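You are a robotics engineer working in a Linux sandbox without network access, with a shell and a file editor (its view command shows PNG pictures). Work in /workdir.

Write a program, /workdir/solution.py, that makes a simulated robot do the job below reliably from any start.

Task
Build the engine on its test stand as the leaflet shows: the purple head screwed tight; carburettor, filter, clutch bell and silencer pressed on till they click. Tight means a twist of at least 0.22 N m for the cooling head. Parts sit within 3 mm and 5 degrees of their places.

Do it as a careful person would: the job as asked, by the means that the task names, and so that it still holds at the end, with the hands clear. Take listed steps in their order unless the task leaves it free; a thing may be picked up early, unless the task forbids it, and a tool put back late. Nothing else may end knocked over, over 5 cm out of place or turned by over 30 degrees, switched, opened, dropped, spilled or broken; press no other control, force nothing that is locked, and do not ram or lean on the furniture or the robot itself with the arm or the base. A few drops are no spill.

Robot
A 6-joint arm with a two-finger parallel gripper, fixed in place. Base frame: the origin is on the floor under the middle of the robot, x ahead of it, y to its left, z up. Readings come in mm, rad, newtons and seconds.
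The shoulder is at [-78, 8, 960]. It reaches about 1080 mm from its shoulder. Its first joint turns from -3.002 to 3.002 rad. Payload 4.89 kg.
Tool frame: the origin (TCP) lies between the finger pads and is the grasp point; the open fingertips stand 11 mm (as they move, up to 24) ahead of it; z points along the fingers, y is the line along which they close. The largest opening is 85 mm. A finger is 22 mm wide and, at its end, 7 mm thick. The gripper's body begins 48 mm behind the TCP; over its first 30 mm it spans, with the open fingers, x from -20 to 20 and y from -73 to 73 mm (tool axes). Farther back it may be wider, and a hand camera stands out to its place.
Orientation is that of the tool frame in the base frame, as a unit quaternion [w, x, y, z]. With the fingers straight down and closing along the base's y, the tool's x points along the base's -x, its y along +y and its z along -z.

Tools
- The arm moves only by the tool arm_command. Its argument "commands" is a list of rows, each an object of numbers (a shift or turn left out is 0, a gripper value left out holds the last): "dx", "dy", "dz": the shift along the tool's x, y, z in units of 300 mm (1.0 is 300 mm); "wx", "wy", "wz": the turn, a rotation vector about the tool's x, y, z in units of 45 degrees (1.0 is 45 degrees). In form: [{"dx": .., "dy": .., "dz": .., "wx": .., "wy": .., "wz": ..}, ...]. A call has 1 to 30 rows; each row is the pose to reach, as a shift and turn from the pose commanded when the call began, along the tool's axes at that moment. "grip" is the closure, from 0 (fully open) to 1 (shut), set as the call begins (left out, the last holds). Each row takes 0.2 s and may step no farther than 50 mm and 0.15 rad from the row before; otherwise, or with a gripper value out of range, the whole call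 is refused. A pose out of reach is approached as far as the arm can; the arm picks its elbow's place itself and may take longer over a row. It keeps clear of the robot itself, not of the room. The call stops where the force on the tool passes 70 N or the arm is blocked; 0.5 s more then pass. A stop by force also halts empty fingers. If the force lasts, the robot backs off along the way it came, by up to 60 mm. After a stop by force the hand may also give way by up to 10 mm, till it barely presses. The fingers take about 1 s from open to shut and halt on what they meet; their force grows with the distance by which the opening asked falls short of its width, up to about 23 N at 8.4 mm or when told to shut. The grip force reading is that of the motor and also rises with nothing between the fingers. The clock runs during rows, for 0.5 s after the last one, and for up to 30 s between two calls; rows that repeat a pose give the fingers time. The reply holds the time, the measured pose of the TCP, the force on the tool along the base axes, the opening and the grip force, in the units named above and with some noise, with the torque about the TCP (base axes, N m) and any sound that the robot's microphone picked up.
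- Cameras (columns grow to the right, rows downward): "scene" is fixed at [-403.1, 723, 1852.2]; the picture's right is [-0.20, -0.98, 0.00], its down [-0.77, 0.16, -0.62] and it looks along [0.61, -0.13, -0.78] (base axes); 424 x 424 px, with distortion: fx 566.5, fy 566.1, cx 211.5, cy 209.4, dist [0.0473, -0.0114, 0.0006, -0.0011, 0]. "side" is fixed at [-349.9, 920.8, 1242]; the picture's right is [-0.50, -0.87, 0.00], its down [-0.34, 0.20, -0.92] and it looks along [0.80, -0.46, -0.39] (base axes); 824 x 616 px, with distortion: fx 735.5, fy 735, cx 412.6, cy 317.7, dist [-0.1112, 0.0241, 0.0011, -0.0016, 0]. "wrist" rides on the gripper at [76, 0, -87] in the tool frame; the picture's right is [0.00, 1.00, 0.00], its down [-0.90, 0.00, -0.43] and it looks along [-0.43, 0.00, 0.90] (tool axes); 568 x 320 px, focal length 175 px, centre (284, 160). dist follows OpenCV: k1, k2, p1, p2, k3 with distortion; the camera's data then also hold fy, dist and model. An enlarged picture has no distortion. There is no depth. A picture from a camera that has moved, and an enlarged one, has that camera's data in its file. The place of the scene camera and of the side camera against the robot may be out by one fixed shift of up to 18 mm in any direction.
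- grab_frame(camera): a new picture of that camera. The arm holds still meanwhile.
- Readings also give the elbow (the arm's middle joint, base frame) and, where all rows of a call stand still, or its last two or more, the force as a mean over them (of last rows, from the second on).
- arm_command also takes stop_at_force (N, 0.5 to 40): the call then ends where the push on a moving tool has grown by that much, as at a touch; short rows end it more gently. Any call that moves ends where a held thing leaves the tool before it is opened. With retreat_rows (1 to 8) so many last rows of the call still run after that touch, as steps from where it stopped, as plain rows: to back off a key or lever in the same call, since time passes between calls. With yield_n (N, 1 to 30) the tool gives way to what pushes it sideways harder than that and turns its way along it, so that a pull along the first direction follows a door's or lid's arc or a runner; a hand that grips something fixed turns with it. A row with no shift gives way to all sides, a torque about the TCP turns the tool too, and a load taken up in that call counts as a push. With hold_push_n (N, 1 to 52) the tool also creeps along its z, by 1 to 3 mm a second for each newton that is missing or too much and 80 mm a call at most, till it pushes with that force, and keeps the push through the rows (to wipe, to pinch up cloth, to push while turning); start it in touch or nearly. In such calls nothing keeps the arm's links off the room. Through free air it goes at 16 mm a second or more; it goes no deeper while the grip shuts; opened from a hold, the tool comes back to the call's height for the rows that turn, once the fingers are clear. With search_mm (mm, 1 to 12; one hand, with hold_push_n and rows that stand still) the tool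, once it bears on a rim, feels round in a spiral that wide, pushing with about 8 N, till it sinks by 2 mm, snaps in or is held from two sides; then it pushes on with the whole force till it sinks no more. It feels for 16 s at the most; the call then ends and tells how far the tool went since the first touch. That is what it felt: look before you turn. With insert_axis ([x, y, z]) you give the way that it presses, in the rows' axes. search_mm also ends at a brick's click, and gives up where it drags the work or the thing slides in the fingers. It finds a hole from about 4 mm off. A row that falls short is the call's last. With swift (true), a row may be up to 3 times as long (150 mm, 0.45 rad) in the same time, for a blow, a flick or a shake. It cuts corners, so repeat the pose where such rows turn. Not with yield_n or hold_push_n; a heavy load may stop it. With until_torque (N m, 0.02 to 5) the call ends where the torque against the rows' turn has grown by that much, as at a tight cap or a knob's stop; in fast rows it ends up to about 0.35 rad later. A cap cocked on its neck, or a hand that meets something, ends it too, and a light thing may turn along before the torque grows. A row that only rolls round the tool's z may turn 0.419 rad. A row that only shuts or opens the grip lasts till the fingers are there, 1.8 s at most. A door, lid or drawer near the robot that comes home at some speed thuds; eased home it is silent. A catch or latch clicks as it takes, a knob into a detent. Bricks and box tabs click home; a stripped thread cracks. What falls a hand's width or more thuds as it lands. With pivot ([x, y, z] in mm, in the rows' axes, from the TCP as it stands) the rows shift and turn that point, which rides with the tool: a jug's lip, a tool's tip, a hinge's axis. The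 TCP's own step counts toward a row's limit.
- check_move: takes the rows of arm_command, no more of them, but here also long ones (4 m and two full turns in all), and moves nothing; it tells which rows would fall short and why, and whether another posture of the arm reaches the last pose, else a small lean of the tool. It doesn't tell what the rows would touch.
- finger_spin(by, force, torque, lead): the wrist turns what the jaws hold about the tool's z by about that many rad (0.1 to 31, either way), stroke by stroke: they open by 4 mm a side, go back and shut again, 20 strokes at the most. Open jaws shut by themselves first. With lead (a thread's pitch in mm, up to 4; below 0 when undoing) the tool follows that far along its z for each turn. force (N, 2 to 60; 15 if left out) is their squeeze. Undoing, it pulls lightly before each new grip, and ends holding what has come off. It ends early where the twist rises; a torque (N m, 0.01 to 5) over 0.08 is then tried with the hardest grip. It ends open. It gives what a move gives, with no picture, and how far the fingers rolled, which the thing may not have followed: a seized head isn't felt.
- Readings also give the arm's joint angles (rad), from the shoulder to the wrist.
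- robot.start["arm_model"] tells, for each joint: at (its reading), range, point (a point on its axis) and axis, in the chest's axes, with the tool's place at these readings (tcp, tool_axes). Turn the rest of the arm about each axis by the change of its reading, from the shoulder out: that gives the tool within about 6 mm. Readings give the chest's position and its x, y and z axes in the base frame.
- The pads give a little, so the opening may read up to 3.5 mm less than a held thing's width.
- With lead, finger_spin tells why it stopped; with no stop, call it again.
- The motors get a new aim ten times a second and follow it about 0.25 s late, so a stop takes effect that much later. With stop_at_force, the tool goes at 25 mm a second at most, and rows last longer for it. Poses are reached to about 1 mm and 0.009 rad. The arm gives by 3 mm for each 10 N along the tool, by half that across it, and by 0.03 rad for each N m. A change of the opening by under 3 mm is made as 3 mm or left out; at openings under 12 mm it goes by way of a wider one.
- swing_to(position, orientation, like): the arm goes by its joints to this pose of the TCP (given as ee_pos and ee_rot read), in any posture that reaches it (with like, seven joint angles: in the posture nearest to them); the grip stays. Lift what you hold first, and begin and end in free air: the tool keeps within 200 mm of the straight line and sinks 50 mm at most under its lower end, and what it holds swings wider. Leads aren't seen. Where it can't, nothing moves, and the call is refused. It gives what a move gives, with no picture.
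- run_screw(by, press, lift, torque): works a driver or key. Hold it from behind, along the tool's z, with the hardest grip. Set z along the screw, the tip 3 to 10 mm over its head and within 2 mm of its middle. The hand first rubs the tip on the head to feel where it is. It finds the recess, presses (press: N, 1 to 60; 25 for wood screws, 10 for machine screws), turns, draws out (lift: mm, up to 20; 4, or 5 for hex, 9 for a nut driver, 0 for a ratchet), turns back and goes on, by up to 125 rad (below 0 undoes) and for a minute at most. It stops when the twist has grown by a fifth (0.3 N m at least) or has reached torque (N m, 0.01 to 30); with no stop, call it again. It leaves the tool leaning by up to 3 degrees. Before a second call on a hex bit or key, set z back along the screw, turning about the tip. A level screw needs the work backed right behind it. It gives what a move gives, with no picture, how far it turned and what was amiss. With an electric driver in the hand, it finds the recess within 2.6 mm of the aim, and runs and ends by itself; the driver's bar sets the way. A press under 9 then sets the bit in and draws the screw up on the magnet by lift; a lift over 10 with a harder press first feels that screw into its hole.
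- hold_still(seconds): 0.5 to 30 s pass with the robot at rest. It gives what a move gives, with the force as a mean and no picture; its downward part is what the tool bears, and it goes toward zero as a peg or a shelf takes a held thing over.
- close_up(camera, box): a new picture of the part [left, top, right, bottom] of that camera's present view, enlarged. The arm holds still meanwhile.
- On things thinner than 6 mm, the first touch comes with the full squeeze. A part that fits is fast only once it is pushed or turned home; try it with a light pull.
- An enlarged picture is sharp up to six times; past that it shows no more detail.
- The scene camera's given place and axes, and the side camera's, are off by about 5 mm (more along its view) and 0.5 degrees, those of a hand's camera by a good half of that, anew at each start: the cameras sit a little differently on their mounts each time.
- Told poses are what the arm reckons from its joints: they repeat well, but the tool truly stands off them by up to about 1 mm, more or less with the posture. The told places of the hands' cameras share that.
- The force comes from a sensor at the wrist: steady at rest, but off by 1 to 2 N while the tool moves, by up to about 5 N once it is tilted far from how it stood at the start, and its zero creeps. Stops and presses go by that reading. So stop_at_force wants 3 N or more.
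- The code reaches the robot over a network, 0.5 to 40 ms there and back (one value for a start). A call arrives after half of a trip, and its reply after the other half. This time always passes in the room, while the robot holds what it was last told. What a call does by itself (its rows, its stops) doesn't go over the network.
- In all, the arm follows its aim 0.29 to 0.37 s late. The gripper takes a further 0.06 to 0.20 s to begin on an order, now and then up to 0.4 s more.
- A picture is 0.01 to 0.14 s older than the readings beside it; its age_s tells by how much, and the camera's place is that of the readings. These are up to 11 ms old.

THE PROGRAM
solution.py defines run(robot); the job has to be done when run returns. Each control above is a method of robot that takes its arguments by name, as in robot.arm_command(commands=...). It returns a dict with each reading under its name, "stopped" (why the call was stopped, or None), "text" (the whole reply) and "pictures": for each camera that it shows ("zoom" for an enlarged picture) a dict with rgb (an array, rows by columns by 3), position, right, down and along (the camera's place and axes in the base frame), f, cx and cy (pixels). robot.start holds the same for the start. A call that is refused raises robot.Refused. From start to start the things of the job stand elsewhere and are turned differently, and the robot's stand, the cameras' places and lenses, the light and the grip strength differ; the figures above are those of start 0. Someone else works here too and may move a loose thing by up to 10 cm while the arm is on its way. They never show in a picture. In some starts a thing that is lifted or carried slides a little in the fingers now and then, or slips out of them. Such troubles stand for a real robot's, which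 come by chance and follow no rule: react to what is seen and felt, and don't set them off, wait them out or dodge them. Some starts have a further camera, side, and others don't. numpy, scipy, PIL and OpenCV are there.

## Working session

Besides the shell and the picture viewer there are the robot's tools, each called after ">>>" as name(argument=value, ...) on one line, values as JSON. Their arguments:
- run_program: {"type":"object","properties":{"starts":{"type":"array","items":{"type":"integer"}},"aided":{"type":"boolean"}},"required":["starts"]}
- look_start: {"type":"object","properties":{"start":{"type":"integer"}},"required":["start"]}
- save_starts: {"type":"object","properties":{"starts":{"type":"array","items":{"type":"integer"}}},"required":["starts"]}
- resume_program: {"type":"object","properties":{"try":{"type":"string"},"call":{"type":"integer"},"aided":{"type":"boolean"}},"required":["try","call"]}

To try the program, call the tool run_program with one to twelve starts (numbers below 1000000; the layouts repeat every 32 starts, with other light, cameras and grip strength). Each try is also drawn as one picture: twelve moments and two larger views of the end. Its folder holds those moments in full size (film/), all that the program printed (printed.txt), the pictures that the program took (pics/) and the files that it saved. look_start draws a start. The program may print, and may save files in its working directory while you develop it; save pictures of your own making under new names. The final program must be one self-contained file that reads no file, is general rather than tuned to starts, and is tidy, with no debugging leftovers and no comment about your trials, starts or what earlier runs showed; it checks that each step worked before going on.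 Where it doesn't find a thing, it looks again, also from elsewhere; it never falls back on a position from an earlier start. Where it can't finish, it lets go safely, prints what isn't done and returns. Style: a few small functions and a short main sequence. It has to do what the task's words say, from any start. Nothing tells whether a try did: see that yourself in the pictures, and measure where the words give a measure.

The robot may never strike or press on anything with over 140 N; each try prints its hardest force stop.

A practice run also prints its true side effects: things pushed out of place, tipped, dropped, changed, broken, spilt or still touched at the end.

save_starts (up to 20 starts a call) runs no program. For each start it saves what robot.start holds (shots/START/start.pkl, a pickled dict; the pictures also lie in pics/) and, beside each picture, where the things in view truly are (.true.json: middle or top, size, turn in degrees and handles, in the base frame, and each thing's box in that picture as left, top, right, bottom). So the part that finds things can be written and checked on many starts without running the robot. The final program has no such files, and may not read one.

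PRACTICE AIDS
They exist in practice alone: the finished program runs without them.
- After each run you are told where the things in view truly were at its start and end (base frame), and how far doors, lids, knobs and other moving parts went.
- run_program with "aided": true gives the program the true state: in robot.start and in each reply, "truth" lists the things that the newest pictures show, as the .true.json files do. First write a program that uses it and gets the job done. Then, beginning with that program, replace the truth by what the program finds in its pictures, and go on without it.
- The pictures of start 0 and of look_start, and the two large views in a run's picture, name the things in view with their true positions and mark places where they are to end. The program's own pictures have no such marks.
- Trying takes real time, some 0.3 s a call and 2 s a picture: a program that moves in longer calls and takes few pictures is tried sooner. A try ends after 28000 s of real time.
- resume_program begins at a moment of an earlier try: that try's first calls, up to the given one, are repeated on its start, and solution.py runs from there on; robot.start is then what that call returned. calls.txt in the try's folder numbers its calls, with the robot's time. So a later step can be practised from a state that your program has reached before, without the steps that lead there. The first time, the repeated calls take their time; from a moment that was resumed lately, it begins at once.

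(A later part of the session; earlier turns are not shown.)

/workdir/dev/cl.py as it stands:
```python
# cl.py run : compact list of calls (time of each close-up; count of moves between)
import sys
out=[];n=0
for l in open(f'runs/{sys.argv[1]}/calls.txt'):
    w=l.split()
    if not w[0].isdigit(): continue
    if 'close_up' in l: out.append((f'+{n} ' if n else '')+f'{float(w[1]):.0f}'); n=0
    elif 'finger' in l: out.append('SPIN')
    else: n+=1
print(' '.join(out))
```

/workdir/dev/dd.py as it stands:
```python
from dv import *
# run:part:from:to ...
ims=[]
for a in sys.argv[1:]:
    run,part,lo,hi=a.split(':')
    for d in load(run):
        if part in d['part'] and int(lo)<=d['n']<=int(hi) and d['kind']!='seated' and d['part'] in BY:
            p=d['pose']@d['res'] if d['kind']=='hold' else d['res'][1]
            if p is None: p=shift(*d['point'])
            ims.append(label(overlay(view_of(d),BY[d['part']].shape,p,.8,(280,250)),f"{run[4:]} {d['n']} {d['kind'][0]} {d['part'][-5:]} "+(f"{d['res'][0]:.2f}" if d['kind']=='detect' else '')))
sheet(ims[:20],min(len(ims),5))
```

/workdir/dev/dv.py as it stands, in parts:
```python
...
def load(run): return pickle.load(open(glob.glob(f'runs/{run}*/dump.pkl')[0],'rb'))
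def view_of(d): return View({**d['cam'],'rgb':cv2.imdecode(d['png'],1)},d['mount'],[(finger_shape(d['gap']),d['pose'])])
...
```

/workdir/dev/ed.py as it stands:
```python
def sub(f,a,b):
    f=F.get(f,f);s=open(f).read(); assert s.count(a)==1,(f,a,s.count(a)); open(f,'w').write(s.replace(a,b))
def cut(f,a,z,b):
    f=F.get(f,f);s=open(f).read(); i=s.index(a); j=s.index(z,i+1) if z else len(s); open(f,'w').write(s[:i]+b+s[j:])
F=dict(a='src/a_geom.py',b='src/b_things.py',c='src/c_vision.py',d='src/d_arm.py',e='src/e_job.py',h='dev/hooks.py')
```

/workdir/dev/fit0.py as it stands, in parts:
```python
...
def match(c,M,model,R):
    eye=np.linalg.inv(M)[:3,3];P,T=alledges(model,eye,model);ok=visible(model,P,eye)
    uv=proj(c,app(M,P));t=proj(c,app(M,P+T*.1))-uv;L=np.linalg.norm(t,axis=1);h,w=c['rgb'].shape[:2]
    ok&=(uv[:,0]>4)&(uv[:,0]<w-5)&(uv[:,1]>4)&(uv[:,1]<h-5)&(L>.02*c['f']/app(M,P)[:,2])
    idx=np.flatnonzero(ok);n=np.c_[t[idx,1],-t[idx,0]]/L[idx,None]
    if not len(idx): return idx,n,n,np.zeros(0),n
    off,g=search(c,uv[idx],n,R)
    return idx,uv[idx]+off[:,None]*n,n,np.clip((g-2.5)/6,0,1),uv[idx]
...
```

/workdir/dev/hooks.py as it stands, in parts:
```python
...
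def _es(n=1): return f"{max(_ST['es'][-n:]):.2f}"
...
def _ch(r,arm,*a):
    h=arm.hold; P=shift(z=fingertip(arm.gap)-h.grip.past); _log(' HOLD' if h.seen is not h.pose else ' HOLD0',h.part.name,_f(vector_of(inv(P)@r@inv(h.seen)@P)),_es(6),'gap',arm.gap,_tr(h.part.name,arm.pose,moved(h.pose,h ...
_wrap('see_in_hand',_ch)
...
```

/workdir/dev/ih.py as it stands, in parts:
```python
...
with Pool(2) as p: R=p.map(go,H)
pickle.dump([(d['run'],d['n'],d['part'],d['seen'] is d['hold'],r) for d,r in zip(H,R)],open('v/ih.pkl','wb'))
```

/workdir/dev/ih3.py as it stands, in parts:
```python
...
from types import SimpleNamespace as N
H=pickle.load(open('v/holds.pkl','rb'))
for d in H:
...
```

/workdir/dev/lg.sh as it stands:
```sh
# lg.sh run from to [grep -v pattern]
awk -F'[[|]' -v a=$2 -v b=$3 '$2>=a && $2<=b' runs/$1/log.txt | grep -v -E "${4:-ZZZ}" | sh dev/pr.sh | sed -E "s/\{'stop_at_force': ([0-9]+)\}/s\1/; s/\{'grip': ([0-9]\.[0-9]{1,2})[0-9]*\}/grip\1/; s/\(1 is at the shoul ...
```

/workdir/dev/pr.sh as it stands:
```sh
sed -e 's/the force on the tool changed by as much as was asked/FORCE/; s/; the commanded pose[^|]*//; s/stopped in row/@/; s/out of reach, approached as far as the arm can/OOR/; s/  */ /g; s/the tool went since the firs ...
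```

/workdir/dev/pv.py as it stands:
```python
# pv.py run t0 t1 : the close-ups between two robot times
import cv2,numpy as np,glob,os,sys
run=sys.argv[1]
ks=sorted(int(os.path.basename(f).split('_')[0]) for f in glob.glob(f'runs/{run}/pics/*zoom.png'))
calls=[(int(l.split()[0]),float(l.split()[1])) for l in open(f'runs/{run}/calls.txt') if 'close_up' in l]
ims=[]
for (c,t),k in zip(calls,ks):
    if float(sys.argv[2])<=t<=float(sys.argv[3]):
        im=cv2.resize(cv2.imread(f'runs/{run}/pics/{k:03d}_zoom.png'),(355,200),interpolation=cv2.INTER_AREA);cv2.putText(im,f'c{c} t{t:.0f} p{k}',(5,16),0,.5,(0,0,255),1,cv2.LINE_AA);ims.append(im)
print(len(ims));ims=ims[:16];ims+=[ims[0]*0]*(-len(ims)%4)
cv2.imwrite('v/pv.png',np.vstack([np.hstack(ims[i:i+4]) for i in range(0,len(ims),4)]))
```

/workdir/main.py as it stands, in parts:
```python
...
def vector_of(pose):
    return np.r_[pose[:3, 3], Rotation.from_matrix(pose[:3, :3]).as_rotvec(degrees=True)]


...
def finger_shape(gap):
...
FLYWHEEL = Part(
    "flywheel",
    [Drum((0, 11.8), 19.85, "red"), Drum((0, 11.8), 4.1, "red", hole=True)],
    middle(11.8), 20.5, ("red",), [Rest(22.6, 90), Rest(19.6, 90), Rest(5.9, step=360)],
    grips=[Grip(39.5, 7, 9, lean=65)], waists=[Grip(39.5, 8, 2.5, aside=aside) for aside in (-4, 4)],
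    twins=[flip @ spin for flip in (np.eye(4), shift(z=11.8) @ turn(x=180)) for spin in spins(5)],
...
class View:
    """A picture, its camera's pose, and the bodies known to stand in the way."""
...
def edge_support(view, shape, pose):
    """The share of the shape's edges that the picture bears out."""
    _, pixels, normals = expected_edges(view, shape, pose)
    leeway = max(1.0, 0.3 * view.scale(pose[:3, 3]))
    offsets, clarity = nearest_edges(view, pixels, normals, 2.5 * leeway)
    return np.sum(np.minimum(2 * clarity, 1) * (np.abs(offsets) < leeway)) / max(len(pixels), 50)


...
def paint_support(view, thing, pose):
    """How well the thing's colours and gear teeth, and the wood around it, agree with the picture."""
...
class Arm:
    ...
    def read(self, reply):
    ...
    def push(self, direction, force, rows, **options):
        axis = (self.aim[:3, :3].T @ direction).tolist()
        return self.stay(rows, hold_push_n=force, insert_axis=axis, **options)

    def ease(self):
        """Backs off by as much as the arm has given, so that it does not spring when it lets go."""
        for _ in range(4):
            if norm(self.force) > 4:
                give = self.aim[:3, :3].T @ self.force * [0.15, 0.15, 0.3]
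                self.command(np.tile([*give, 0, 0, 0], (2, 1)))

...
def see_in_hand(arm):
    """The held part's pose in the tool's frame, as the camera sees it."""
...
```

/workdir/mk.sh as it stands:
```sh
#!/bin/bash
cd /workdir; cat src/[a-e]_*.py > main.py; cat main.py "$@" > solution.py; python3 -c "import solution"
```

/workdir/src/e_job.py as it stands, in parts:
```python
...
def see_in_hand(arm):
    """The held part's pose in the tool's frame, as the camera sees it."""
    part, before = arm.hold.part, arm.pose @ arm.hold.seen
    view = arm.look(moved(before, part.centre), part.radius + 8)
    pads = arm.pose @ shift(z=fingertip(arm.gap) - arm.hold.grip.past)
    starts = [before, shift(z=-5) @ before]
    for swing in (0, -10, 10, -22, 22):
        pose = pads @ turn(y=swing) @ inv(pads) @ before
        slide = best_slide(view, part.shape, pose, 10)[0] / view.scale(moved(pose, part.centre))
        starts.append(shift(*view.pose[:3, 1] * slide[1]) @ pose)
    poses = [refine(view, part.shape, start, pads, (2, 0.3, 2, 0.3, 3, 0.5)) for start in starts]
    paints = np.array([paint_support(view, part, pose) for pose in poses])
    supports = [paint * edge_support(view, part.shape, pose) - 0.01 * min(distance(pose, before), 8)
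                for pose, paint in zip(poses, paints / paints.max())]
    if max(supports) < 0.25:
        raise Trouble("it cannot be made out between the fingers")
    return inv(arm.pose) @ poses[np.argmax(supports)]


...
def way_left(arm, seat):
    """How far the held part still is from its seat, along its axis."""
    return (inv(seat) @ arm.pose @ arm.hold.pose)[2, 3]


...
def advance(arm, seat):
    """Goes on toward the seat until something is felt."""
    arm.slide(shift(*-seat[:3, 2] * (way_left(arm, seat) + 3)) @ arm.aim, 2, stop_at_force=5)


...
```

```bash
cd /workdir && python3 dev/cl.py 021_start155 | sed 's/.*SPIN//'; python3 - <<'EOF'
import glob,re,collections,numpy as np
R=collections.defaultdict(list)
for f in sorted(glob.glob('runs/0*/log.txt')):
    if int(f[5:8])<13: continue
    for l in open(f):
        m=re.match(r'\[(\d+)\|\d+\]\s+IN (.*?) (True|False) \((.*?)\)',l)
        if m: R[m[2]].append(float(m[4].split()[2]))
for k,v in R.items(): print(k,len(v),np.percentile(v,[0,10,50,75,90,95,100]).round(1))
EOF
```

```text
 +4 531 533 +4 543 +2 549 +3 556 557 +8 571 572 +4 583 +2 588 +3 596 597 +10 613 615 +5 628 +2 634 +4 644 644 +4 655 657 +4 666 666 668 669 672 672 687 +4 730 +9 755 755 756 766 767 +4 790 +17 839 +4 866 +17 904 +2 910 +4 918 918 +6 930 931 +4 940 +2 946 +3 950 950 +8 964 966 +5 982 +2 988 +3 992 993 +9 1008 1010 +3 1016 1018
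fuel tank 42 [-4.6 -0.3  0.   0.3  0.6  4.6  9. ]
cylinder liner 38 [1.8 2.2 2.7 3.  3.3 3.8 4. ]
glow plug insert 39 [-0.5  0.4  0.7  1.4  2.3  3.6  4.4]
cooling head 58 [3.8 4.1 4.5 6.2 6.4 6.5 6.7]
carburettor 33 [1.2 1.4 1.8 2.9 3.5 4.1 4.7]
air filter 31 [-1.9  0.8  1.2  1.4  1.7  2.1  2.4]
flywheel 35 [-0.9 -0.6  0.1  0.4  1.2 12.2 23.6]
clutch bell 36 [0.4 1.  1.6 2.  7.2 8.3 9.5]
silencer 32 [-1.7 -0.1  1.2  1.6  2.4  4.1  4.5]
```

```bash
cd /workdir && python3 dev/pv.py 021_start155 634 660 && cp v/pv.png v/pv1.png && python3 dev/pv.py 021_start155 700 795 && python3 -c "
import cv2,numpy as np
a=cv2.imread('v/pv1.png');b=cv2.imread('v/pv.png');cv2.imwrite('v/pv.png',np.vstack([a,b]))"; grep -n "def feel_in" -A16 src/e_job.py
```

```text
5
7
373:def feel_in(arm, part, seat):
374-    """Puts a round part in or on, feeling for the opening if it bears on the rim."""
375-    entered = part.depth + 1.3 if part.joint == "thread" else max(part.depth / 2, part.depth - 5)
376-    if not has_entered(arm, seat):
377-        line_up(arm, seat @ shift(z=part.depth + part.standoff - 8))
378-    advance(arm, seat)
379-    for search in ({}, {"search_mm": 3}):
380-        if way_left(arm, seat) > entered:
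381-            arm.push(-seat[:3, 2], 7, 4, **search)
382-    arm.ease()
383-    if 5 < way_left(arm, seat) < entered:
384-        advance(arm, seat)
385-    return way_left(arm, seat) < min(entered + 1.2, 8)
386-
387-
388-def set_in_tray(arm, part, seat):
389-    """Dips a corner of the tank into the tray, slides it against two walls and levels it."""
```

View /workdir/v/pv.png

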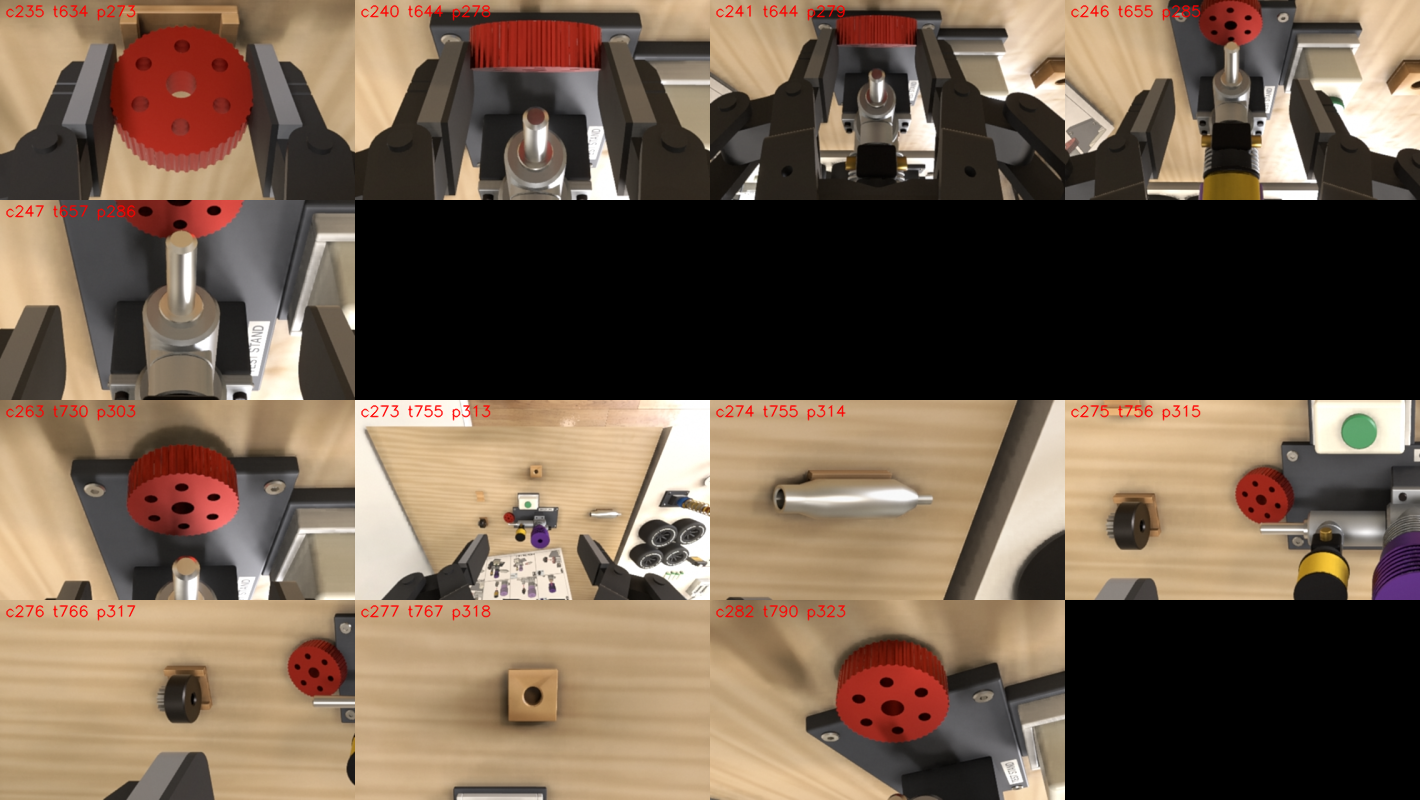

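```bash
cd /workdir && export OMP_NUM_THREADS=1 && cat > dev/ih4.py <<'EOF'
from dv import *
from types import SimpleNamespace as N
import main
H=pickle.load(open('v/holds.pkl','rb'))
d0=[d for d in H if d['run']=='022/155' and d['part']=='flywheel'][0]
w=json.load(open('runs/021_start155/pics/000_wrist.json'))
def fv(n,kind='zoom'):
    j=json.load(open(f'runs/021_start155/pics/{n:03d}_{kind}.json'));j['rgb']=cv2.imread(f'runs/021_start155/pics/{n:03d}_{kind}.png')[...,::-1];return j
rel=inv(d0['pose'])@view_of(d0).told
seen=d0['seen']
for n in(273,278):
    j=fv(n);tool=View(j).told@inv(rel);v=View(j,d0['mount'],[(finger_shape(d0['gap']),tool)])
    arm=N(pose=tool,gap=d0['gap'],hold=N(part=FLYWHEEL,seen=seen,grip=N(**d0['grip'])),look=lambda *a:v)
    try:
        r=see_in_hand(arm);print(n,vector_of(inv(seen)@r).round(1),edge_support(v,FLYWHEEL.shape,tool@r),paint_support(v,FLYWHEEL,tool@r));seen=r
    except Trouble as t: print(n,t)
import collections
R=collections.defaultdict(list);last={}
for run,n,part,first,T in pickle.load(open('v/ih.pkl','rb')):
    t=T[np.argmax(T[:,0]*T[:,1]/T[:,1].max()-.01*np.minimum(T[:,2],8))]
    R[part].append((round(t[0]*t[1],2),round(t[0],2),run,n,'F' if first else ''))
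for p,v in R.items(): print(p[-6:],'med %.2f'%np.median([x[0] for x in v]),' '.join('%.2f(e%.2f %s:%d%s)'%x for x in sorted(v)[:5]))
EOF
python3 dev/ih4.py; python3 dev/dd.py 023_start178:carb:128:140
```

```text
273 [ 0.1  0.1 -0.4  0.  -0.2  0. ] 0.83157897 0.7174369258738887
278 it cannot be made out between the fingers
l tank med 0.44 0.26(e0.41 022/155:44) 0.27(e0.63 022/129:52F) 0.31(e0.60 020/24:570) 0.33(e0.61 020/24:565F) 0.33(e0.62 022/128:48)
 liner med 0.57 0.44(e0.71 012/7:67) 0.47(e0.73 020/22:69) 0.47(e0.75 019/14:233) 0.48(e0.74 013/3:65) 0.49(e0.74 020/23:134)
insert med 0.67 0.47(e0.88 019/14:279F) 0.47(e0.88 019/14:280) 0.51(e0.93 020/24:159) 0.57(e0.87 013/11:103) 0.57(e0.92 014/8:217)
g head med 0.52 0.43(e0.75 013/10:319F) 0.44(e0.72 012/7:134) 0.45(e0.71 012/3:171) 0.45(e0.79 014/8:259F) 0.45(e0.80 014/8:260)
rettor med 0.49 0.27(e0.61 012/7:159) 0.29(e0.68 017/43:199) 0.30(e0.71 012/2:150) 0.30(e0.71 012/29:174) 0.31(e0.68 020/22:132)
filter med 0.45 0.22(e0.43 020/23:270) 0.24(e0.48 014/12:402) 0.24(e0.49 014/12:401F) 0.25(e0.47 020/23:269F) 0.25(e0.52 019/9:189F)
ywheel med 0.55 0.30(e0.73 012/3:248) 0.34(e0.73 012/6:220) 0.35(e0.75 020/21:316) 0.35(e0.79 013/3:174) 0.36(e0.77 012/1:250)
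h bell med 0.51 0.16(e0.36 019/16:942) 0.23(e0.41 012/3:305) 0.24(e0.36 012/3:301F) 0.25(e0.80 020/21:463) 0.30(e0.76 020/21:448)
lencer med 0.55 0.48(e0.64 012/5:260F) 0.49(e0.67 013/4:303) 0.49(e0.71 012/2:247) 0.50(e0.63 014/15:858F) 0.50(e0.70 014/12:557)
```

View /workdir/v/m.png

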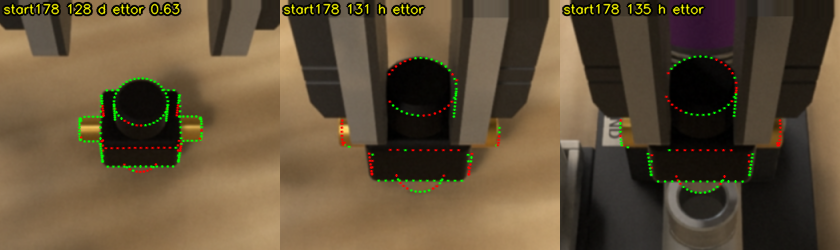

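```bash
cd /workdir && export OMP_NUM_THREADS=1 && python3 - <<'EOF'
exec(open('dev/ed.py').read())
sub('e','if max(supports) < 0.25:','if max(supports) < 0.32:')
sub('e','''    arm.ease()
    if 5 < way_left(arm, seat) < entered:
        advance(arm, seat)
''','''    if 5 < way_left(arm, seat) < entered:
        arm.push(-seat[:3, 2], 8, 10)
    arm.ease()
''')
sub('h',"@P)),_es(6),'gap'","@P)),_es(7),'gap'")
EOF
./mk.sh dev/hooks.py; grep -h -B6 -E " IN (flywheel|cylinder liner)" runs/02[23]*/log.txt | grep -E "adv|IN |hold_push" | sed -E 's/ +/ /g' | cut -c1-120 | grep -B1 -A2 hold_push | head -30; cat dev/drops.py
```

```text
[78|160] adv (0.4 0.1 27.2 0.0 -0.0 -0.2)
[79|162] ! arm 4 {'hold_push_n': 7} (491.9 619.1 876.3) F (1.0 0.7 -0.4) g 28.8 26.8 
[80|164] adv (0.3 0.1 3.1 0.0 -0.0 -0.2)
[80|164] IN cylinder liner True (0.3 0.1 3.1 0.0 -0.0 -0.2)
--
[75|177] adv (-0.5 -0.3 27.5 0.0 0.1 -0.1)
[76|179] ! arm 4 {'hold_push_n': 7} (835.4 40.3 888.6) F (-3.1 -3.0 6.6) g 28.9 39.0 
[77|182] ! arm 4 {'hold_push_n': 7, 'search_mm': 3} (834.6 39.9 863.9) F (-0.7 -0.2 0.4) g 28.9 38.5 the tool went since
[77|182] IN cylinder liner True (0.2 -0.2 2.8 0.6 -1.1 -0.1)
[186|486] adv (-0.4 0.2 0.7 -0.1 0.1 -0.1)

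# ======== dev only: let parts fall on purpose, to practise picking them up again
_RATE=[0.4,0.0]
_carry=carry
def carry(arm,bench,tool,**k):
    rng=_ST.setdefault('rng',np.random.default_rng(int(abs(arm.robot.start['pictures']['scene']['position'][0])*1000)+_SEED))
    n=_ST.setdefault('drops',{}); p=arm.hold.part
    if rng.random()<(_RATE+[0]*9)[n.get(p,0)] and p.name[-4:] in _WHICH:
        n[p]=n.get(p,0)+1; leg=[rng.choice([0,0,1,1,2])]; mv=arm.move
        def move(goal,*a,**kk):
            if leg[0]>0: leg[0]-=1; return mv(goal,*a,**kk)
            if a: mv(goal,*a[:rng.integers(len(a))],settle=0)
            else: mv(arm.within_reach(arm.aim@pose_of(rng.uniform(.3,1)*vector_of(inv(arm.aim)@goal))),settle=0)
            _log('DROP',p.name,_f(moved(inv(bench.stand)@arm.pose@arm.hold.pose,p.centre),0))
            arm.open_to(arm.gap+4); arm.stay(2); arm.open_to(0); leg[0]=99; mv((goal,*a)[-1])
        arm.move=move
        try: return _carry(arm,bench,tool,**k)
        finally: arm.__dict__.pop('move',0)
    return _carry(arm,bench,tool,**k)
_fit=fit
def fit(arm,bench,part):
    need={INSERT:LINER,HEAD:INSERT,FILTER:CARBURETTOR,BELL:FLYWHEEL}.get(part)
    if need and need not in bench.fitted: return
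    try: _fit(arm,bench,part)
    except Trouble as t: print('GAVE UP',t)
_SEED=3; _WHICH=[p.name[-4:] for p in PARTS]
```

```bash
cd /workdir && python3 - <<'EOF'
exec(open('dev/ed.py').read())
sub('e','arm.push(-seat[:3, 2], 8, 10)','arm.push(-seat[:3, 2], 8, 16)')
EOF
./mk.sh dev/hooks.py
```

```text
(no output)
```

>>> run_program(starts=[180,181,182,183,184,185,186,187,188,189,190,191], aided=true)

```text
start 180: the program ran to its end; ended at 674 s after 278 calls; force stops 0; side effects: none; picture: runs/024_start180/film.png
truly, at the start (base frame, mm): cylinder liner middle [322.0, 652.0, 755.0], turned -42.0 degrees; glow plug insert middle [387.0, 804.0, 751.0], turned 128.0 degrees; flywheel middle [503.0, 494.0, 763.0], turned 135.0 degrees; fuel tank middle [193.0, 609.0, 762.0], turned -163.0 degrees; cooling head middle [156.0, 709.0, 764.0], turned -62.0 degrees; carburettor middle [335.0, 769.0, 758.0], turned -32.0 degrees; air filter middle [435.0, 548.0, 758.0], turned 136.0 degrees; silencer middle [243.0, 839.0, 757.0], turned -45.0 degrees; clutch bell middle [573.0, 558.0, 760.0], turned 135.0 degrees
truly, at the end (base frame, mm): cylinder liner middle [421.0, 690.0, 827.0], turned -52.0 degrees; glow plug insert middle [420.0, 690.0, 848.0], turned 98.0 degrees; flywheel middle [475.0, 635.0, 790.0], turned 45.0 degrees; fuel tank middle [397.0, 617.0, 770.0], turned -45.0 degrees; cooling head middle [421.0, 689.0, 857.0], turned -126.0 degrees; carburettor middle [459.0, 651.0, 822.0], turned 135.0 degrees; air filter middle [459.0, 651.0, 848.0], turned -180.0 degrees; silencer middle [365.0, 746.0, 816.0], turned 46.0 degrees; clutch bell middle [488.0, 623.0, 790.0], turned -135.0 degrees; engine leaflet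 middle [638.0, 836.0, 873.0], turned -62.0 degrees
[64] The cylinder liner: it is no longer where it was seen.

start 181: the program ran to its end; ended at 733 s after 383 calls; force stops 0; side effects: en liner on the floor; picture: runs/024_start181/film.png
truly, at the start (base frame, mm): cylinder liner middle [488.0, 630.0, 755.0], turned 75.0 degrees; glow plug insert middle [639.0, 428.0, 751.0], turned 23.0 degrees; flywheel middle [644.0, 353.0, 763.0], turned 135.0 degrees; fuel tank middle [414.0, 499.0, 762.0], turned -165.0 degrees; cooling head middle [349.0, 586.0, 764.0], turned -118.0 degrees; carburettor middle [676.0, 559.0, 758.0], turned 176.0 degrees; air filter middle [529.0, 342.0, 758.0], turned 71.0 degrees; silencer middle [384.0, 698.0, 757.0], turned -45.0 degrees; clutch bell middle [715.0, 416.0, 760.0], turned 135.0 degrees
truly, at the end (base frame, mm): cylinder liner middle [-26.0, 359.0, 13.0], turned -91.0 degrees; glow plug insert middle [639.0, 428.0, 751.0], turned 23.0 degrees; flywheel middle [644.0, 353.0, 763.0], turned 135.0 degrees; fuel tank middle [539.0, 476.0, 770.0], turned -45.0 degrees; cooling head middle [349.0, 586.0, 764.0], turned -118.0 degrees; carburettor middle [676.0, 559.0, 758.0], turned 176.0 degrees; air filter middle [529.0, 342.0, 758.0], turned 71.0 degrees; silencer middle [384.0, 698.0, 757.0], turned -45.0 degrees; clutch bell middle [715.0, 416.0, 760.0], turned 135.0 degrees; engine leaflet middle [706.0, 786.0, 873.0], turned -38.0 degrees
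[68] The cylinder liner: it slipped out of the fingers.
[112] The cylinder liner: it slipped out of the fingers.
[180] The cylinder liner: it was not found.
[249] The cylinder liner: it was not found.
[318] The cylinder liner: it was not found.
[382] The cylinder liner: it was not found.
[382] Stopped: the cylinder liner could not be fitted. Not done: cylinder liner, glow plug insert, cooling head, carburettor, air filter, flywheel, clutch bell, silencer.

start 182: the program ran to its end; ended at 594 s after 253 calls; force stops 0; side effects: none; picture: runs/024_start182/film.png
truly, at the start (base frame, mm): cylinder liner middle [219.0, 733.0, 755.0], turned 2.0 degrees; glow plug insert middle [211.0, 567.0, 751.0], turned 43.0 degrees; flywheel middle [538.0, 459.0, 763.0], turned 135.0 degrees; fuel tank middle [409.0, 479.0, 762.0], turned -30.0 degrees; cooling head middle [354.0, 735.0, 764.0], turned -122.0 degrees; carburettor middle [131.0, 651.0, 758.0], turned -54.0 degrees; air filter middle [253.0, 641.0, 758.0], turned 104.0 degrees; silencer middle [278.0, 804.0, 757.0], turned -45.0 degrees; clutch bell middle [609.0, 523.0, 760.0], turned 135.0 degrees
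truly, at the end (base frame, mm): cylinder liner middle [456.0, 654.0, 827.0], turned -27.0 degrees; glow plug insert middle [456.0, 654.0, 848.0], turned 28.0 degrees; flywheel middle [511.0, 600.0, 790.0], turned -135.0 degrees; fuel tank middle [433.0, 582.0, 770.0], turned 135.0 degrees; cooling head middle [456.0, 654.0, 857.0], turned 165.0 degrees; carburettor middle [494.0, 616.0, 822.0], turned -45.0 degrees; air filter middle [494.0, 616.0, 848.0], turned 179.0 degrees; silencer middle [400.0, 710.0, 816.0], turned -136.0 degrees; clutch bell middle [523.0, 587.0, 790.0], turned 45.0 degrees; engine leaflet middle [690.0, 755.0, 873.0], turned -45.0 degrees

start 183: the program ran to its end; ended at 932 s after 372 calls; force stops 0; side effects: none; picture: runs/024_start183/film.png
truly, at the start (base frame, mm): cylinder liner middle [455.0, 397.0, 755.0], turned 161.0 degrees; glow plug insert middle [225.0, 833.0, 751.0], turned 135.0 degrees; flywheel middle [573.0, 494.0, 763.0], turned 135.0 degrees; fuel tank middle [633.0, 439.0, 762.0], turned 92.0 degrees; cooling head middle [249.0, 637.0, 764.0], turned -152.0 degrees; carburettor middle [372.0, 511.0, 758.0], turned 117.0 degrees; air filter middle [377.0, 737.0, 758.0], turned -152.0 degrees; silencer middle [313.0, 839.0, 757.0], turned -45.0 degrees; clutch bell middle [644.0, 558.0, 760.0], turned 135.0 degrees
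truly, at the end (base frame, mm): cylinder liner middle [492.0, 689.0, 827.0], turned 175.0 degrees; glow plug insert middle [492.0, 689.0, 848.0], turned 106.0 degrees; flywheel middle [546.0, 635.0, 790.0], turned -135.0 degrees; fuel tank middle [468.0, 617.0, 770.0], turned 135.0 degrees; cooling head middle [491.0, 689.0, 857.0], turned -10.0 degrees; carburettor middle [530.0, 651.0, 822.0], turned 135.0 degrees; air filter middle [530.0, 651.0, 848.0], turned -76.0 degrees; silencer middle [435.0, 746.0, 816.0], turned -135.0 degrees; clutch bell middle [558.0, 623.0, 790.0], turned 46.0 degrees; engine leaflet middle [675.0, 863.0, 873.0], turned -33.0 degrees
truly, parts that move: top desk cabinet drawer slides from 0 (shut) to 315 (open) mm: 0 at the start, 0 to 0 on the way, 0 at the end
[111] The cooling head: it slipped out of the fingers.
[173] The cooling head: it slipped out of the fingers.

start 184: the program ran to its end; ended at 950 s after 368 calls; force stops 0; side effects: none; picture: runs/024_start184/film.png
truly, at the start (base frame, mm): cylinder liner middle [351.0, 848.0, 755.0], turned -144.0 degrees; glow plug insert middle [184.0, 634.0, 751.0], turned -91.0 degrees; flywheel middle [573.0, 424.0, 763.0], turned 135.0 degrees; fuel tank middle [542.0, 316.0, 762.0], turned 41.0 degrees; cooling head middle [552.0, 675.0, 764.0], turned 96.0 degrees; carburettor middle [370.0, 629.0, 758.0], turned 125.0 degrees; air filter middle [295.0, 637.0, 758.0], turned 170.0 degrees; silencer middle [313.0, 769.0, 757.0], turned -45.0 degrees; clutch bell middle [644.0, 487.0, 760.0], turned 135.0 degrees
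truly, at the end (base frame, mm): cylinder liner middle [491.0, 619.0, 827.0], turned -163.0 degrees; glow plug insert middle [491.0, 619.0, 848.0], turned -106.0 degrees; flywheel middle [546.0, 564.0, 790.0], turned 45.0 degrees; fuel tank middle [468.0, 547.0, 770.0], turned 135.0 degrees; cooling head middle [491.0, 619.0, 857.0], turned 75.0 degrees; carburettor middle [529.0, 581.0, 822.0], turned 135.0 degrees; air filter middle [529.0, 581.0, 848.0], turned 29.0 degrees; silencer middle [435.0, 675.0, 816.0], turned -137.0 degrees; clutch bell middle [558.0, 552.0, 790.0], turned -136.0 degrees; engine leaflet middle [653.0, 787.0, 873.0], turned -45.0 degrees
[43] The fuel tank: it is no longer where it was seen.
[188] The air filter: it slipped out of the fingers.
[225] The air filter: it is no longer where it was seen.

start 185: the program ran to its end; ended at 604 s after 258 calls; force stops 0; side effects: none; picture: runs/024_start185/film.png
truly, at the start (base frame, mm): cylinder liner middle [391.0, 632.0, 755.0], turned 165.0 degrees; glow plug insert middle [496.0, 557.0, 751.0], turned 88.0 degrees; flywheel middle [715.0, 424.0, 763.0], turned 135.0 degrees; fuel tank middle [605.0, 440.0, 762.0], turned 13.0 degrees; cooling head middle [577.0, 770.0, 764.0], turned -61.0 degrees; carburettor middle [482.0, 619.0, 758.0], turned -2.0 degrees; air filter middle [422.0, 682.0, 758.0], turned 151.0 degrees; silencer middle [455.0, 769.0, 757.0], turned -45.0 degrees; clutch bell middle [786.0, 487.0, 760.0], turned 135.0 degrees
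truly, at the end (base frame, mm): cylinder liner middle [633.0, 619.0, 827.0], turned 165.0 degrees; glow plug insert middle [633.0, 619.0, 848.0], turned 73.0 degrees; flywheel middle [687.0, 564.0, 790.0], turned -135.0 degrees; fuel tank middle [610.0, 547.0, 770.0], turned 135.0 degrees; cooling head middle [633.0, 619.0, 857.0], turned -44.0 degrees; carburettor middle [671.0, 581.0, 822.0], turned 135.0 degrees; air filter middle [671.0, 581.0, 848.0], turned -119.0 degrees; silencer middle [577.0, 675.0, 816.0], turned -137.0 degrees; clutch bell middle [700.0, 552.0, 790.0], turned 45.0 degrees; engine leaflet middle [817.0, 813.0, 873.0], turned -42.0 degrees

start 186: the program ran to its end; ended at 923 s after 370 calls; force stops 0; side effects: none; picture: runs/024_start186/film.png
truly, at the start (base frame, mm): cylinder liner middle [672.0, 649.0, 755.0], turned 149.0 degrees; glow plug insert middle [425.0, 642.0, 751.0], turned 171.0 degrees; flywheel middle [644.0, 495.0, 763.0], turned 135.0 degrees; fuel tank middle [579.0, 417.0, 762.0], turned 4.0 degrees; cooling head middle [498.0, 838.0, 764.0], turned 85.0 degrees; carburettor middle [421.0, 730.0, 758.0], turned 160.0 degrees; air filter middle [794.0, 450.0, 758.0], turned 154.0 degrees; silencer middle [384.0, 839.0, 757.0], turned -45.0 degrees; clutch bell middle [715.0, 558.0, 760.0], turned 135.0 degrees
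truly, at the end (base frame, mm): glow plug insert middle [562.0, 690.0, 848.0], turned 171.0 degrees; flywheel middle [616.0, 635.0, 790.0], turned 45.0 degrees; fuel tank middle [539.0, 618.0, 770.0], turned 135.0 degrees; cooling head middle [562.0, 690.0, 857.0], turned 77.0 degrees; carburettor middle [600.0, 651.0, 822.0], turned 135.0 degrees; air filter middle [600.0, 651.0, 848.0], turned -25.0 degrees; silencer middle [506.0, 746.0, 816.0], turned 46.0 degrees; clutch bell middle [629.0, 623.0, 790.0], turned -136.0 degrees; engine leaflet middle [696.0, 870.0, 873.0], turned -46.0 degrees
[69] The cylinder liner: it slipped out of the fingers.
[198] The carburettor: the fingers did not close on it.

start 187: the program ran to its end; ended at 642 s after 290 calls; force stops 0; side effects: none; picture: runs/024_start187/film.png
truly, at the start (base frame, mm): cylinder liner middle [102.0, 723.0, 755.0], turned 131.0 degrees; glow plug insert middle [377.0, 541.0, 751.0], turned -42.0 degrees; flywheel middle [503.0, 494.0, 763.0], turned 135.0 degrees; fuel tank middle [409.0, 467.0, 762.0], turned 158.0 degrees; cooling head middle [291.0, 612.0, 764.0], turned 128.0 degrees; carburettor middle [337.0, 838.0, 758.0], turned 73.0 degrees; air filter middle [227.0, 728.0, 758.0], turned 175.0 degrees; silencer middle [243.0, 839.0, 757.0], turned -45.0 degrees; clutch bell middle [573.0, 558.0, 760.0], turned 135.0 degrees
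truly, at the end (base frame, mm): cylinder liner middle [420.0, 690.0, 827.0], turned 105.0 degrees; glow plug insert middle [420.0, 690.0, 848.0], turned -43.0 degrees; flywheel middle [475.0, 635.0, 790.0], turned 45.0 degrees; fuel tank middle [397.0, 617.0, 770.0], turned -45.0 degrees; cooling head middle [421.0, 689.0, 857.0], turned 79.0 degrees; carburettor middle [459.0, 651.0, 822.0], turned 135.0 degrees; air filter middle [459.0, 651.0, 848.0], turned -111.0 degrees; silencer middle [365.0, 746.0, 816.0], turned 47.0 degrees; clutch bell middle [488.0, 623.0, 790.0], turned -135.0 degrees; engine leaflet middle [676.0, 808.0, 873.0], turned -36.0 degrees
truly, parts that move: top desk cabinet drawer slides from 0 (shut) to 315 (open) mm: 0 at the start, 0 to 0 on the way, 0 at the end

start 188: the program ran to its end; ended at 624 s after 248 calls; force stops 0; side effects: none; picture: runs/024_start188/film.png
truly, at the start (base frame, mm): cylinder liner middle [306.0, 788.0, 755.0], turned -109.0 degrees; glow plug insert middle [478.0, 765.0, 751.0], turned -20.0 degrees; flywheel middle [644.0, 495.0, 763.0], turned 135.0 degrees; fuel tank middle [428.0, 727.0, 762.0], turned 117.0 degrees; cooling head middle [298.0, 678.0, 764.0], turned 15.0 degrees; carburettor middle [373.0, 571.0, 758.0], turned 73.0 degrees; air filter middle [589.0, 542.0, 758.0], turned -78.0 degrees; silencer middle [384.0, 839.0, 757.0], turned -45.0 degrees; clutch bell middle [715.0, 558.0, 760.0], turned 135.0 degrees
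truly, at the end (base frame, mm): cylinder liner middle [562.0, 690.0, 827.0], turned -125.0 degrees; glow plug insert middle [562.0, 690.0, 848.0], turned -81.0 degrees; flywheel middle [616.0, 635.0, 790.0], turned -135.0 degrees; fuel tank middle [539.0, 618.0, 770.0], turned 135.0 degrees; cooling head middle [562.0, 690.0, 857.0], turned -19.0 degrees; carburettor middle [600.0, 651.0, 822.0], turned 134.0 degrees; air filter middle [600.0, 651.0, 848.0], turned 57.0 degrees; silencer middle [506.0, 746.0, 816.0], turned 46.0 degrees; clutch bell middle [629.0, 623.0, 790.0], turned 46.0 degrees; engine leaflet middle [677.0, 871.0, 873.0], turned -52.0 degrees
truly, parts that move: top desk cabinet drawer slides from 0 (shut) to 315 (open) mm: 0 at the start, 0 to 0 on the way, 0 at the end

start 189: the program ran to its end; ended at 667 s after 274 calls; force stops 0; side effects: none; picture: runs/024_start189/film.png
truly, at the start (base frame, mm): cylinder liner middle [1055.0, 259.0, 755.0], turned 82.0 degrees; glow plug insert middle [988.0, -8.0, 751.0], turned 128.0 degrees; flywheel middle [855.0, -56.0, 763.0], turned 90.0 degrees; fuel tank middle [951.0, -157.0, 762.0], turned -74.0 degrees; cooling head middle [823.0, 304.0, 764.0], turned -32.0 degrees; carburettor middle [795.0, 24.0, 758.0], turned -132.0 degrees; air filter middle [867.0, 16.0, 758.0], turned 161.0 degrees; silencer middle [915.0, 372.0, 757.0], turned -90.0 degrees; clutch bell middle [950.0, -61.0, 760.0], turned 90.0 degrees
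truly, at the end (base frame, mm): cylinder liner middle [935.0, 140.0, 827.0], turned 114.0 degrees; flywheel middle [935.0, 63.0, 790.0], turned 180.0 degrees; fuel tank middle [868.0, 105.0, 770.0], turned 90.0 degrees; cooling head middle [935.0, 140.0, 857.0], turned -64.0 degrees; carburettor middle [935.0, 86.0, 822.0], turned -90.0 degrees; air filter middle [935.0, 86.0, 848.0], turned -155.0 degrees; silencer middle [935.0, 219.0, 816.0], turned 1.0 degrees; clutch bell middle [935.0, 45.0, 790.0], turned 179.0 degrees; engine leaflet middle [1181.0, 7.0, 873.0], turned -94.0 degrees
truly, parts that move: top desk cabinet drawer slides from 0 (shut) to 315 (open) mm: 0 at the start, 0 to 0 on the way, 0 at the end

start 190: the program ran to its end; ended at 648 s after 286 calls; force stops 0; side effects: none; picture: runs/024_start190/film.png
truly, at the start (base frame, mm): cylinder liner middle [536.0, 716.0, 755.0], turned 16.0 degrees; glow plug insert middle [455.0, 421.0, 751.0], turned -4.0 degrees; flywheel middle [644.0, 424.0, 763.0], turned 135.0 degrees; fuel tank middle [566.0, 336.0, 762.0], turned -14.0 degrees; cooling head middle [465.0, 794.0, 764.0], turned 140.0 degrees; carburettor middle [353.0, 592.0, 758.0], turned 63.0 degrees; air filter middle [425.0, 684.0, 758.0], turned -149.0 degrees; silencer middle [384.0, 769.0, 757.0], turned -45.0 degrees; clutch bell middle [715.0, 487.0, 760.0], turned 135.0 degrees
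truly, at the end (base frame, mm): cylinder liner middle [562.0, 619.0, 827.0], turned 15.0 degrees; glow plug insert middle [561.0, 619.0, 848.0], turned 12.0 degrees; flywheel middle [617.0, 564.0, 790.0], turned -135.0 degrees; fuel tank middle [539.0, 547.0, 770.0], turned 135.0 degrees; cooling head middle [562.0, 619.0, 857.0], turned -46.0 degrees; carburettor middle [600.0, 581.0, 822.0], turned 135.0 degrees; air filter middle [600.0, 581.0, 848.0], turned -75.0 degrees; silencer middle [506.0, 675.0, 816.0], turned 50.0 degrees; clutch bell middle [629.0, 552.0, 790.0], turned -136.0 degrees; engine leaflet middle [786.0, 752.0, 873.0], turned -41.0 degrees

start 191: the program ran to its end; ended at 773 s after 310 calls; force stops 0; side effects: none; picture: runs/024_start191/film.png
truly, at the start (base frame, mm): cylinder liner middle [263.0, 651.0, 755.0], turned 84.0 degrees; glow plug insert middle [593.0, 363.0, 751.0], turned 153.0 degrees; flywheel middle [573.0, 494.0, 763.0], turned 135.0 degrees; fuel tank middle [622.0, 623.0, 762.0], turned 153.0 degrees; cooling head middle [193.0, 701.0, 764.0], turned -88.0 degrees; carburettor middle [413.0, 642.0, 758.0], turned 148.0 degrees; air filter middle [484.0, 367.0, 758.0], turned -26.0 degrees; silencer middle [313.0, 839.0, 757.0], turned -45.0 degrees; clutch bell middle [644.0, 558.0, 760.0], turned 135.0 degrees
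truly, at the end (base frame, mm): cylinder liner middle [491.0, 690.0, 827.0], turned 40.0 degrees; glow plug insert middle [491.0, 690.0, 848.0], turned -177.0 degrees; flywheel middle [546.0, 635.0, 790.0], turned 45.0 degrees; fuel tank middle [468.0, 618.0, 770.0], turned -45.0 degrees; cooling head middle [491.0, 690.0, 857.0], turned -144.0 degrees; carburettor middle [529.0, 651.0, 822.0], turned -45.0 degrees; air filter middle [529.0, 651.0, 848.0], turned 78.0 degrees; silencer middle [435.0, 746.0, 816.0], turned -139.0 degrees; clutch bell middle [558.0, 623.0, 790.0], turned -136.0 degrees; engine leaflet middle [627.0, 873.0, 873.0], turned -50.0 degrees
[190] The flywheel: it slipped out of the fingers.
[206] The flywheel: it is no longer where it was seen.
```

```bash
cd /workdir && N=60 W=150 sh dev/lg.sh 024_start181 64 118 "detect[12] [^c]|detect1 c"; echo; grep -h -E "SEATED (cyl|glow)" runs/024_start186/log.txt runs/024_start189/log.txt | head; echo; W=150 sh dev/lg.sh 024_start186 193 199 ; echo; W=150 sh dev/lg.sh 024_start191 187 208 "detect1| \. arm"; grep -H -E " IN .*False|OOR|short by|blocked|crack" runs/024*/log.txt | sed 's/runs.024_start//; s/.log.txt//' | cut -c1-200| head -8
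```

```text
[64|154] . arm 13 s6 (488.5 630.4 788.7) F (0.3 0.6 -0.1) g 42.8 0.1 
[65|155] . arm 1 grip1.0 (488.4 630.4 788.8) F (0.4 0.5 0.4) g 28.4 40.0 
[66|155] HOLD0 cylinder liner (0.1 0.1 -0.2 -0.1 0.2 0.0) 0.85 gap 28.4 true (0.1 0.4 -0.9)
[66|155] PICK cylinder liner gap 28.4 post (164 29) fit spin 0 lean 0 roll -0
[67|158] ! arm 4 (488.3 630.4 908.9) F (-0.2 -0.1 -0.1) g 0.0 10.6 heard: thud|@ 4: the held thing left the tool
[68|159] . arm 1 grip0.83 (488.2 630.5 908.9) F (-0.3 -0.1 0.1) g 14.0 0.0 
[68|159] SAY The cylinder liner: it slipped out of the fingers.
[69|160] . arm 1 (488.2 630.3 939.3) F (-0.3 0.3 -0.2) g 14.0 0.1 
[70|162] . arm 8 (483.6 440.9 1068.3) F (0.2 0.0 -0.8) g 14.0 0.1 
[71|164] . arm 3 (483.2 441.6 1069.8) F (-0.3 0.3 -0.4) g 14.0 0.1 
[72|166] . arm 1 grip0.0 (483.2 441.6 1069.8) F (0.0 0.3 -0.8) g 85.0 0.0 
[76|166] detect2 cylinder liner 0.74 (-16.3 147.4 15.3) ax (0.00 0.00 -1.00) yaw 90.0 true (0.8 0.4 -0.1)
[86|194] . arm 1 grip0.56 (483.1 441.6 1069.8) F (-0.3 0.4 -0.7) g 37.1 0.0 
[87|195] . arm 1 (483.2 441.6 1069.8) F (-0.1 0.6 -0.7) g 37.1 0.1 
[88|198] . arm 10 (445.5 627.2 929.6) F (1.1 0.5 0.3) g 37.1 0.0 
[89|203] . arm 5 s10 (445.3 627.4 817.5) F (0.4 0.8 0.2) g 37.1 0.0 
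[90|203] detect2 cylinder liner 0.68 (-16.1 146.9 15.3) ax (-0.00 0.00 -1.00) yaw 90.0 true (0.4 0.6 -0.1)
[91|210] . arm 13 s6 (446.6 627.7 772.1) F (0.9 0.3 0.8) g 37.1 0.1 
[92|211] . arm 1 grip1.0 (446.6 627.7 772.3) F (1.0 0.0 1.7) g 23.0 39.2 
[92|211] PICK cylinder liner gap 23.0 post (308 44) other spin 0 lean 140 roll 0
[93|212] . arm 3 s15 (446.5 627.7 784.1) F (1.1 1.0 0.1) g 23.0 39.6 
[94|214] . arm 2 (446.6 627.7 849.1) F (0.6 0.5 0.3) g 23.0 40.1 
[95|218] . arm 18 (367.9 446.4 849.4) F (1.8 1.1 -3.5) g 23.0 39.5 
[96|221] . arm 4 s10 (367.4 446.5 784.3) F (1.5 1.3 -3.5) g 23.0 39.6 
[97|225] ! arm 22 s4 (368.2 446.5 764.3) F (2.4 1.3 -3.3) g 23.0 39.9 @ 17: FORCE
[98|226] . arm 2 (368.2 446.5 764.3) F (2.1 1.6 -3.2) g 23.0 39.7 
[99|227] . arm 2 (368.3 447.0 764.2) F (1.8 1.6 0.1) g 23.0 40.0 
[100|228] . arm 1 grip0.56 (368.6 447.1 763.3) F (1.7 1.5 -3.3) g 36.7 0.0 
[101|230] . arm 5 (405.2 441.5 789.0) F (1.7 1.5 -3.3) g 36.7 0.1 
[102|235] . arm 1 grip0.5 (405.2 441.5 788.9) F (1.9 1.7 -3.8) g 42.8 0.0 
[103|236] . arm 4 (405.1 441.9 930.3) F (1.6 1.5 -3.7) g 42.8 0.0 
[104|240] . arm 15 (323.4 453.3 930.4) F (-0.6 -0.9 2.4) g 42.8 0.3 
[105|246] . arm 5 s10 (323.6 453.2 813.0) F (-0.9 -1.2 2.7) g 42.8 0.1 
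[106|246] detect2 cylinder liner 0.57 (-220.4 77.6 12.8) ax (-1.00 0.01 0.10) yaw 89.6 true (-1.1 -1.0 0.4)
[107|258] . arm 13 s6 (325.0 447.5 767.0) F (-0.5 -1.2 3.3) g 42.8 0.1 
[108|259] . arm 1 grip1.0 (324.9 447.5 767.0) F (-0.6 -1.1 3.2) g 29.2 40.0 
[108|259] PICK cylinder liner gap 29.2 post (463 -53) other spin 0 lean 40 roll -0
[109|260] . arm 3 s15 (324.9 447.4 779.2) F (-0.8 -1.2 1.6) g 29.2 39.8 
[110|262] . arm 2 (324.7 447.3 850.1) F (-1.1 -0.7 3.2) g 29.2 39.6 
[111|265] ! arm 18 (365.8 477.3 849.5) F (-0.4 0.0 -1.3) g 0.0 22.1 @ 16: the held thing left the tool
[112|266] MOVED cylinder liner (400 419 753) (375 358 753)
[112|266] . arm 1 grip0.83 (365.9 477.2 849.7) F (-0.5 0.2 -0.7) g 14.0 0.1 
[112|266] SAY The cylinder liner: it slipped out of the fingers.
[113|268] MOVED cylinder liner (375 358 753) (308 264 152)
[113|268] ! arm 3 (364.6 476.1 939.7) F (-0.7 0.2 -1.3) g 14.0 0.1 heard: thud
[114|270] MOVED cylinder liner (308 264 152) (-25 335 13)
[114|270] ! arm 6 (482.3 440.5 1069.9) F (0.1 0.5 -0.1) g 14.0 0.0 heard: thud
[115|271] MOVED cylinder liner (-25 335 13) (-26 359 13)
[115|271] . arm 3 (483.9 441.8 1070.4) F (-0.1 0.3 0.0) g 14.0 0.1 
[116|273] . arm 1 grip0.0 (483.9 441.8 1070.4) F (-0.1 0.0 0.1) g 85.3 0.1 

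[133|306]  SEATED cylinder liner True (0.0 -0.1 0.3 0.1 -0.1 -0.0) 0.92 true (0.4 -0.1 0.9)
[152|337]  SEATED glow plug insert True (0.0 -0.2 1.4 0.2 -0.1 -0.0) 0.93 true (0.4 -0.1 0.7)
[92|207]  SEATED cylinder liner True (0.1 0.0 0.4 0.0 -0.1 0.0) 0.93 true (0.4 1.8 0.9)
[125|276]  SEATED glow plug insert True (-0.1 -0.3 0.2 0.4 -0.4 -0.0) 0.88 true (0.4 0.8 0.7)

[193|544] . arm 18 (420.1 731.7 930.1) F (0.2 0.2 0.7) g 27.5 0.0 
[194|548] . arm 5 s10 (420.4 731.7 836.3) F (0.4 0.1 0.8) g 27.5 0.1 
[195|548] detect1 carburettor 0.63 (-71.1 128.7 17.7) ax (-0.00 0.00 1.00) yaw 70.0 true (0.7 -0.4 1.1)
[196|554] MOVED carburettor (421 730 758) (437 634 749)
[196|554] . arm 13 s6 (420.4 731.7 790.5) F (0.3 0.4 1.4) g 27.5 0.0 
[197|555] . arm 1 grip1.0 (420.3 731.7 790.5) F (0.1 0.6 1.5) g 0.0 32.1 
[198|556] . arm 1 grip0.67 (420.3 731.7 790.5) F (0.3 0.5 1.3) g 28.1 0.0 
[198|556] SAY The carburettor: the fingers did not close on it.
[199|558] . arm 4 (419.8 730.6 939.7) F (0.5 0.3 0.2) g 28.1 0.0 

[187|488] HOLD0 flywheel (0.0 -0.0 -0.4 -0.0 0.1 -0.0) 0.84 gap 39.3 true (-0.3 -0.2 -0.5)
[187|488] PICK flywheel gap 39.3 post (208 -87) fit spin 0 lean 65 roll -0
[189|491] ! arm 22 (568.7 498.7 849.8) F (0.9 0.9 -0.3) g 0.0 32.3 @ 1: the held thing left the tool
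[190|492] SAY The flywheel: it slipped out of the fingers.
[196|502] detect2 flywheel 0.82 (-80.5 -161.3 5.9) ax (0.00 0.00 1.00) yaw 90.0 true (-0.0 0.5 0.3)
[205|550] MOVED flywheel (548 519 746) (458 508 746)
[206|550] SAY The flywheel: it is no longer where it was seen.
```

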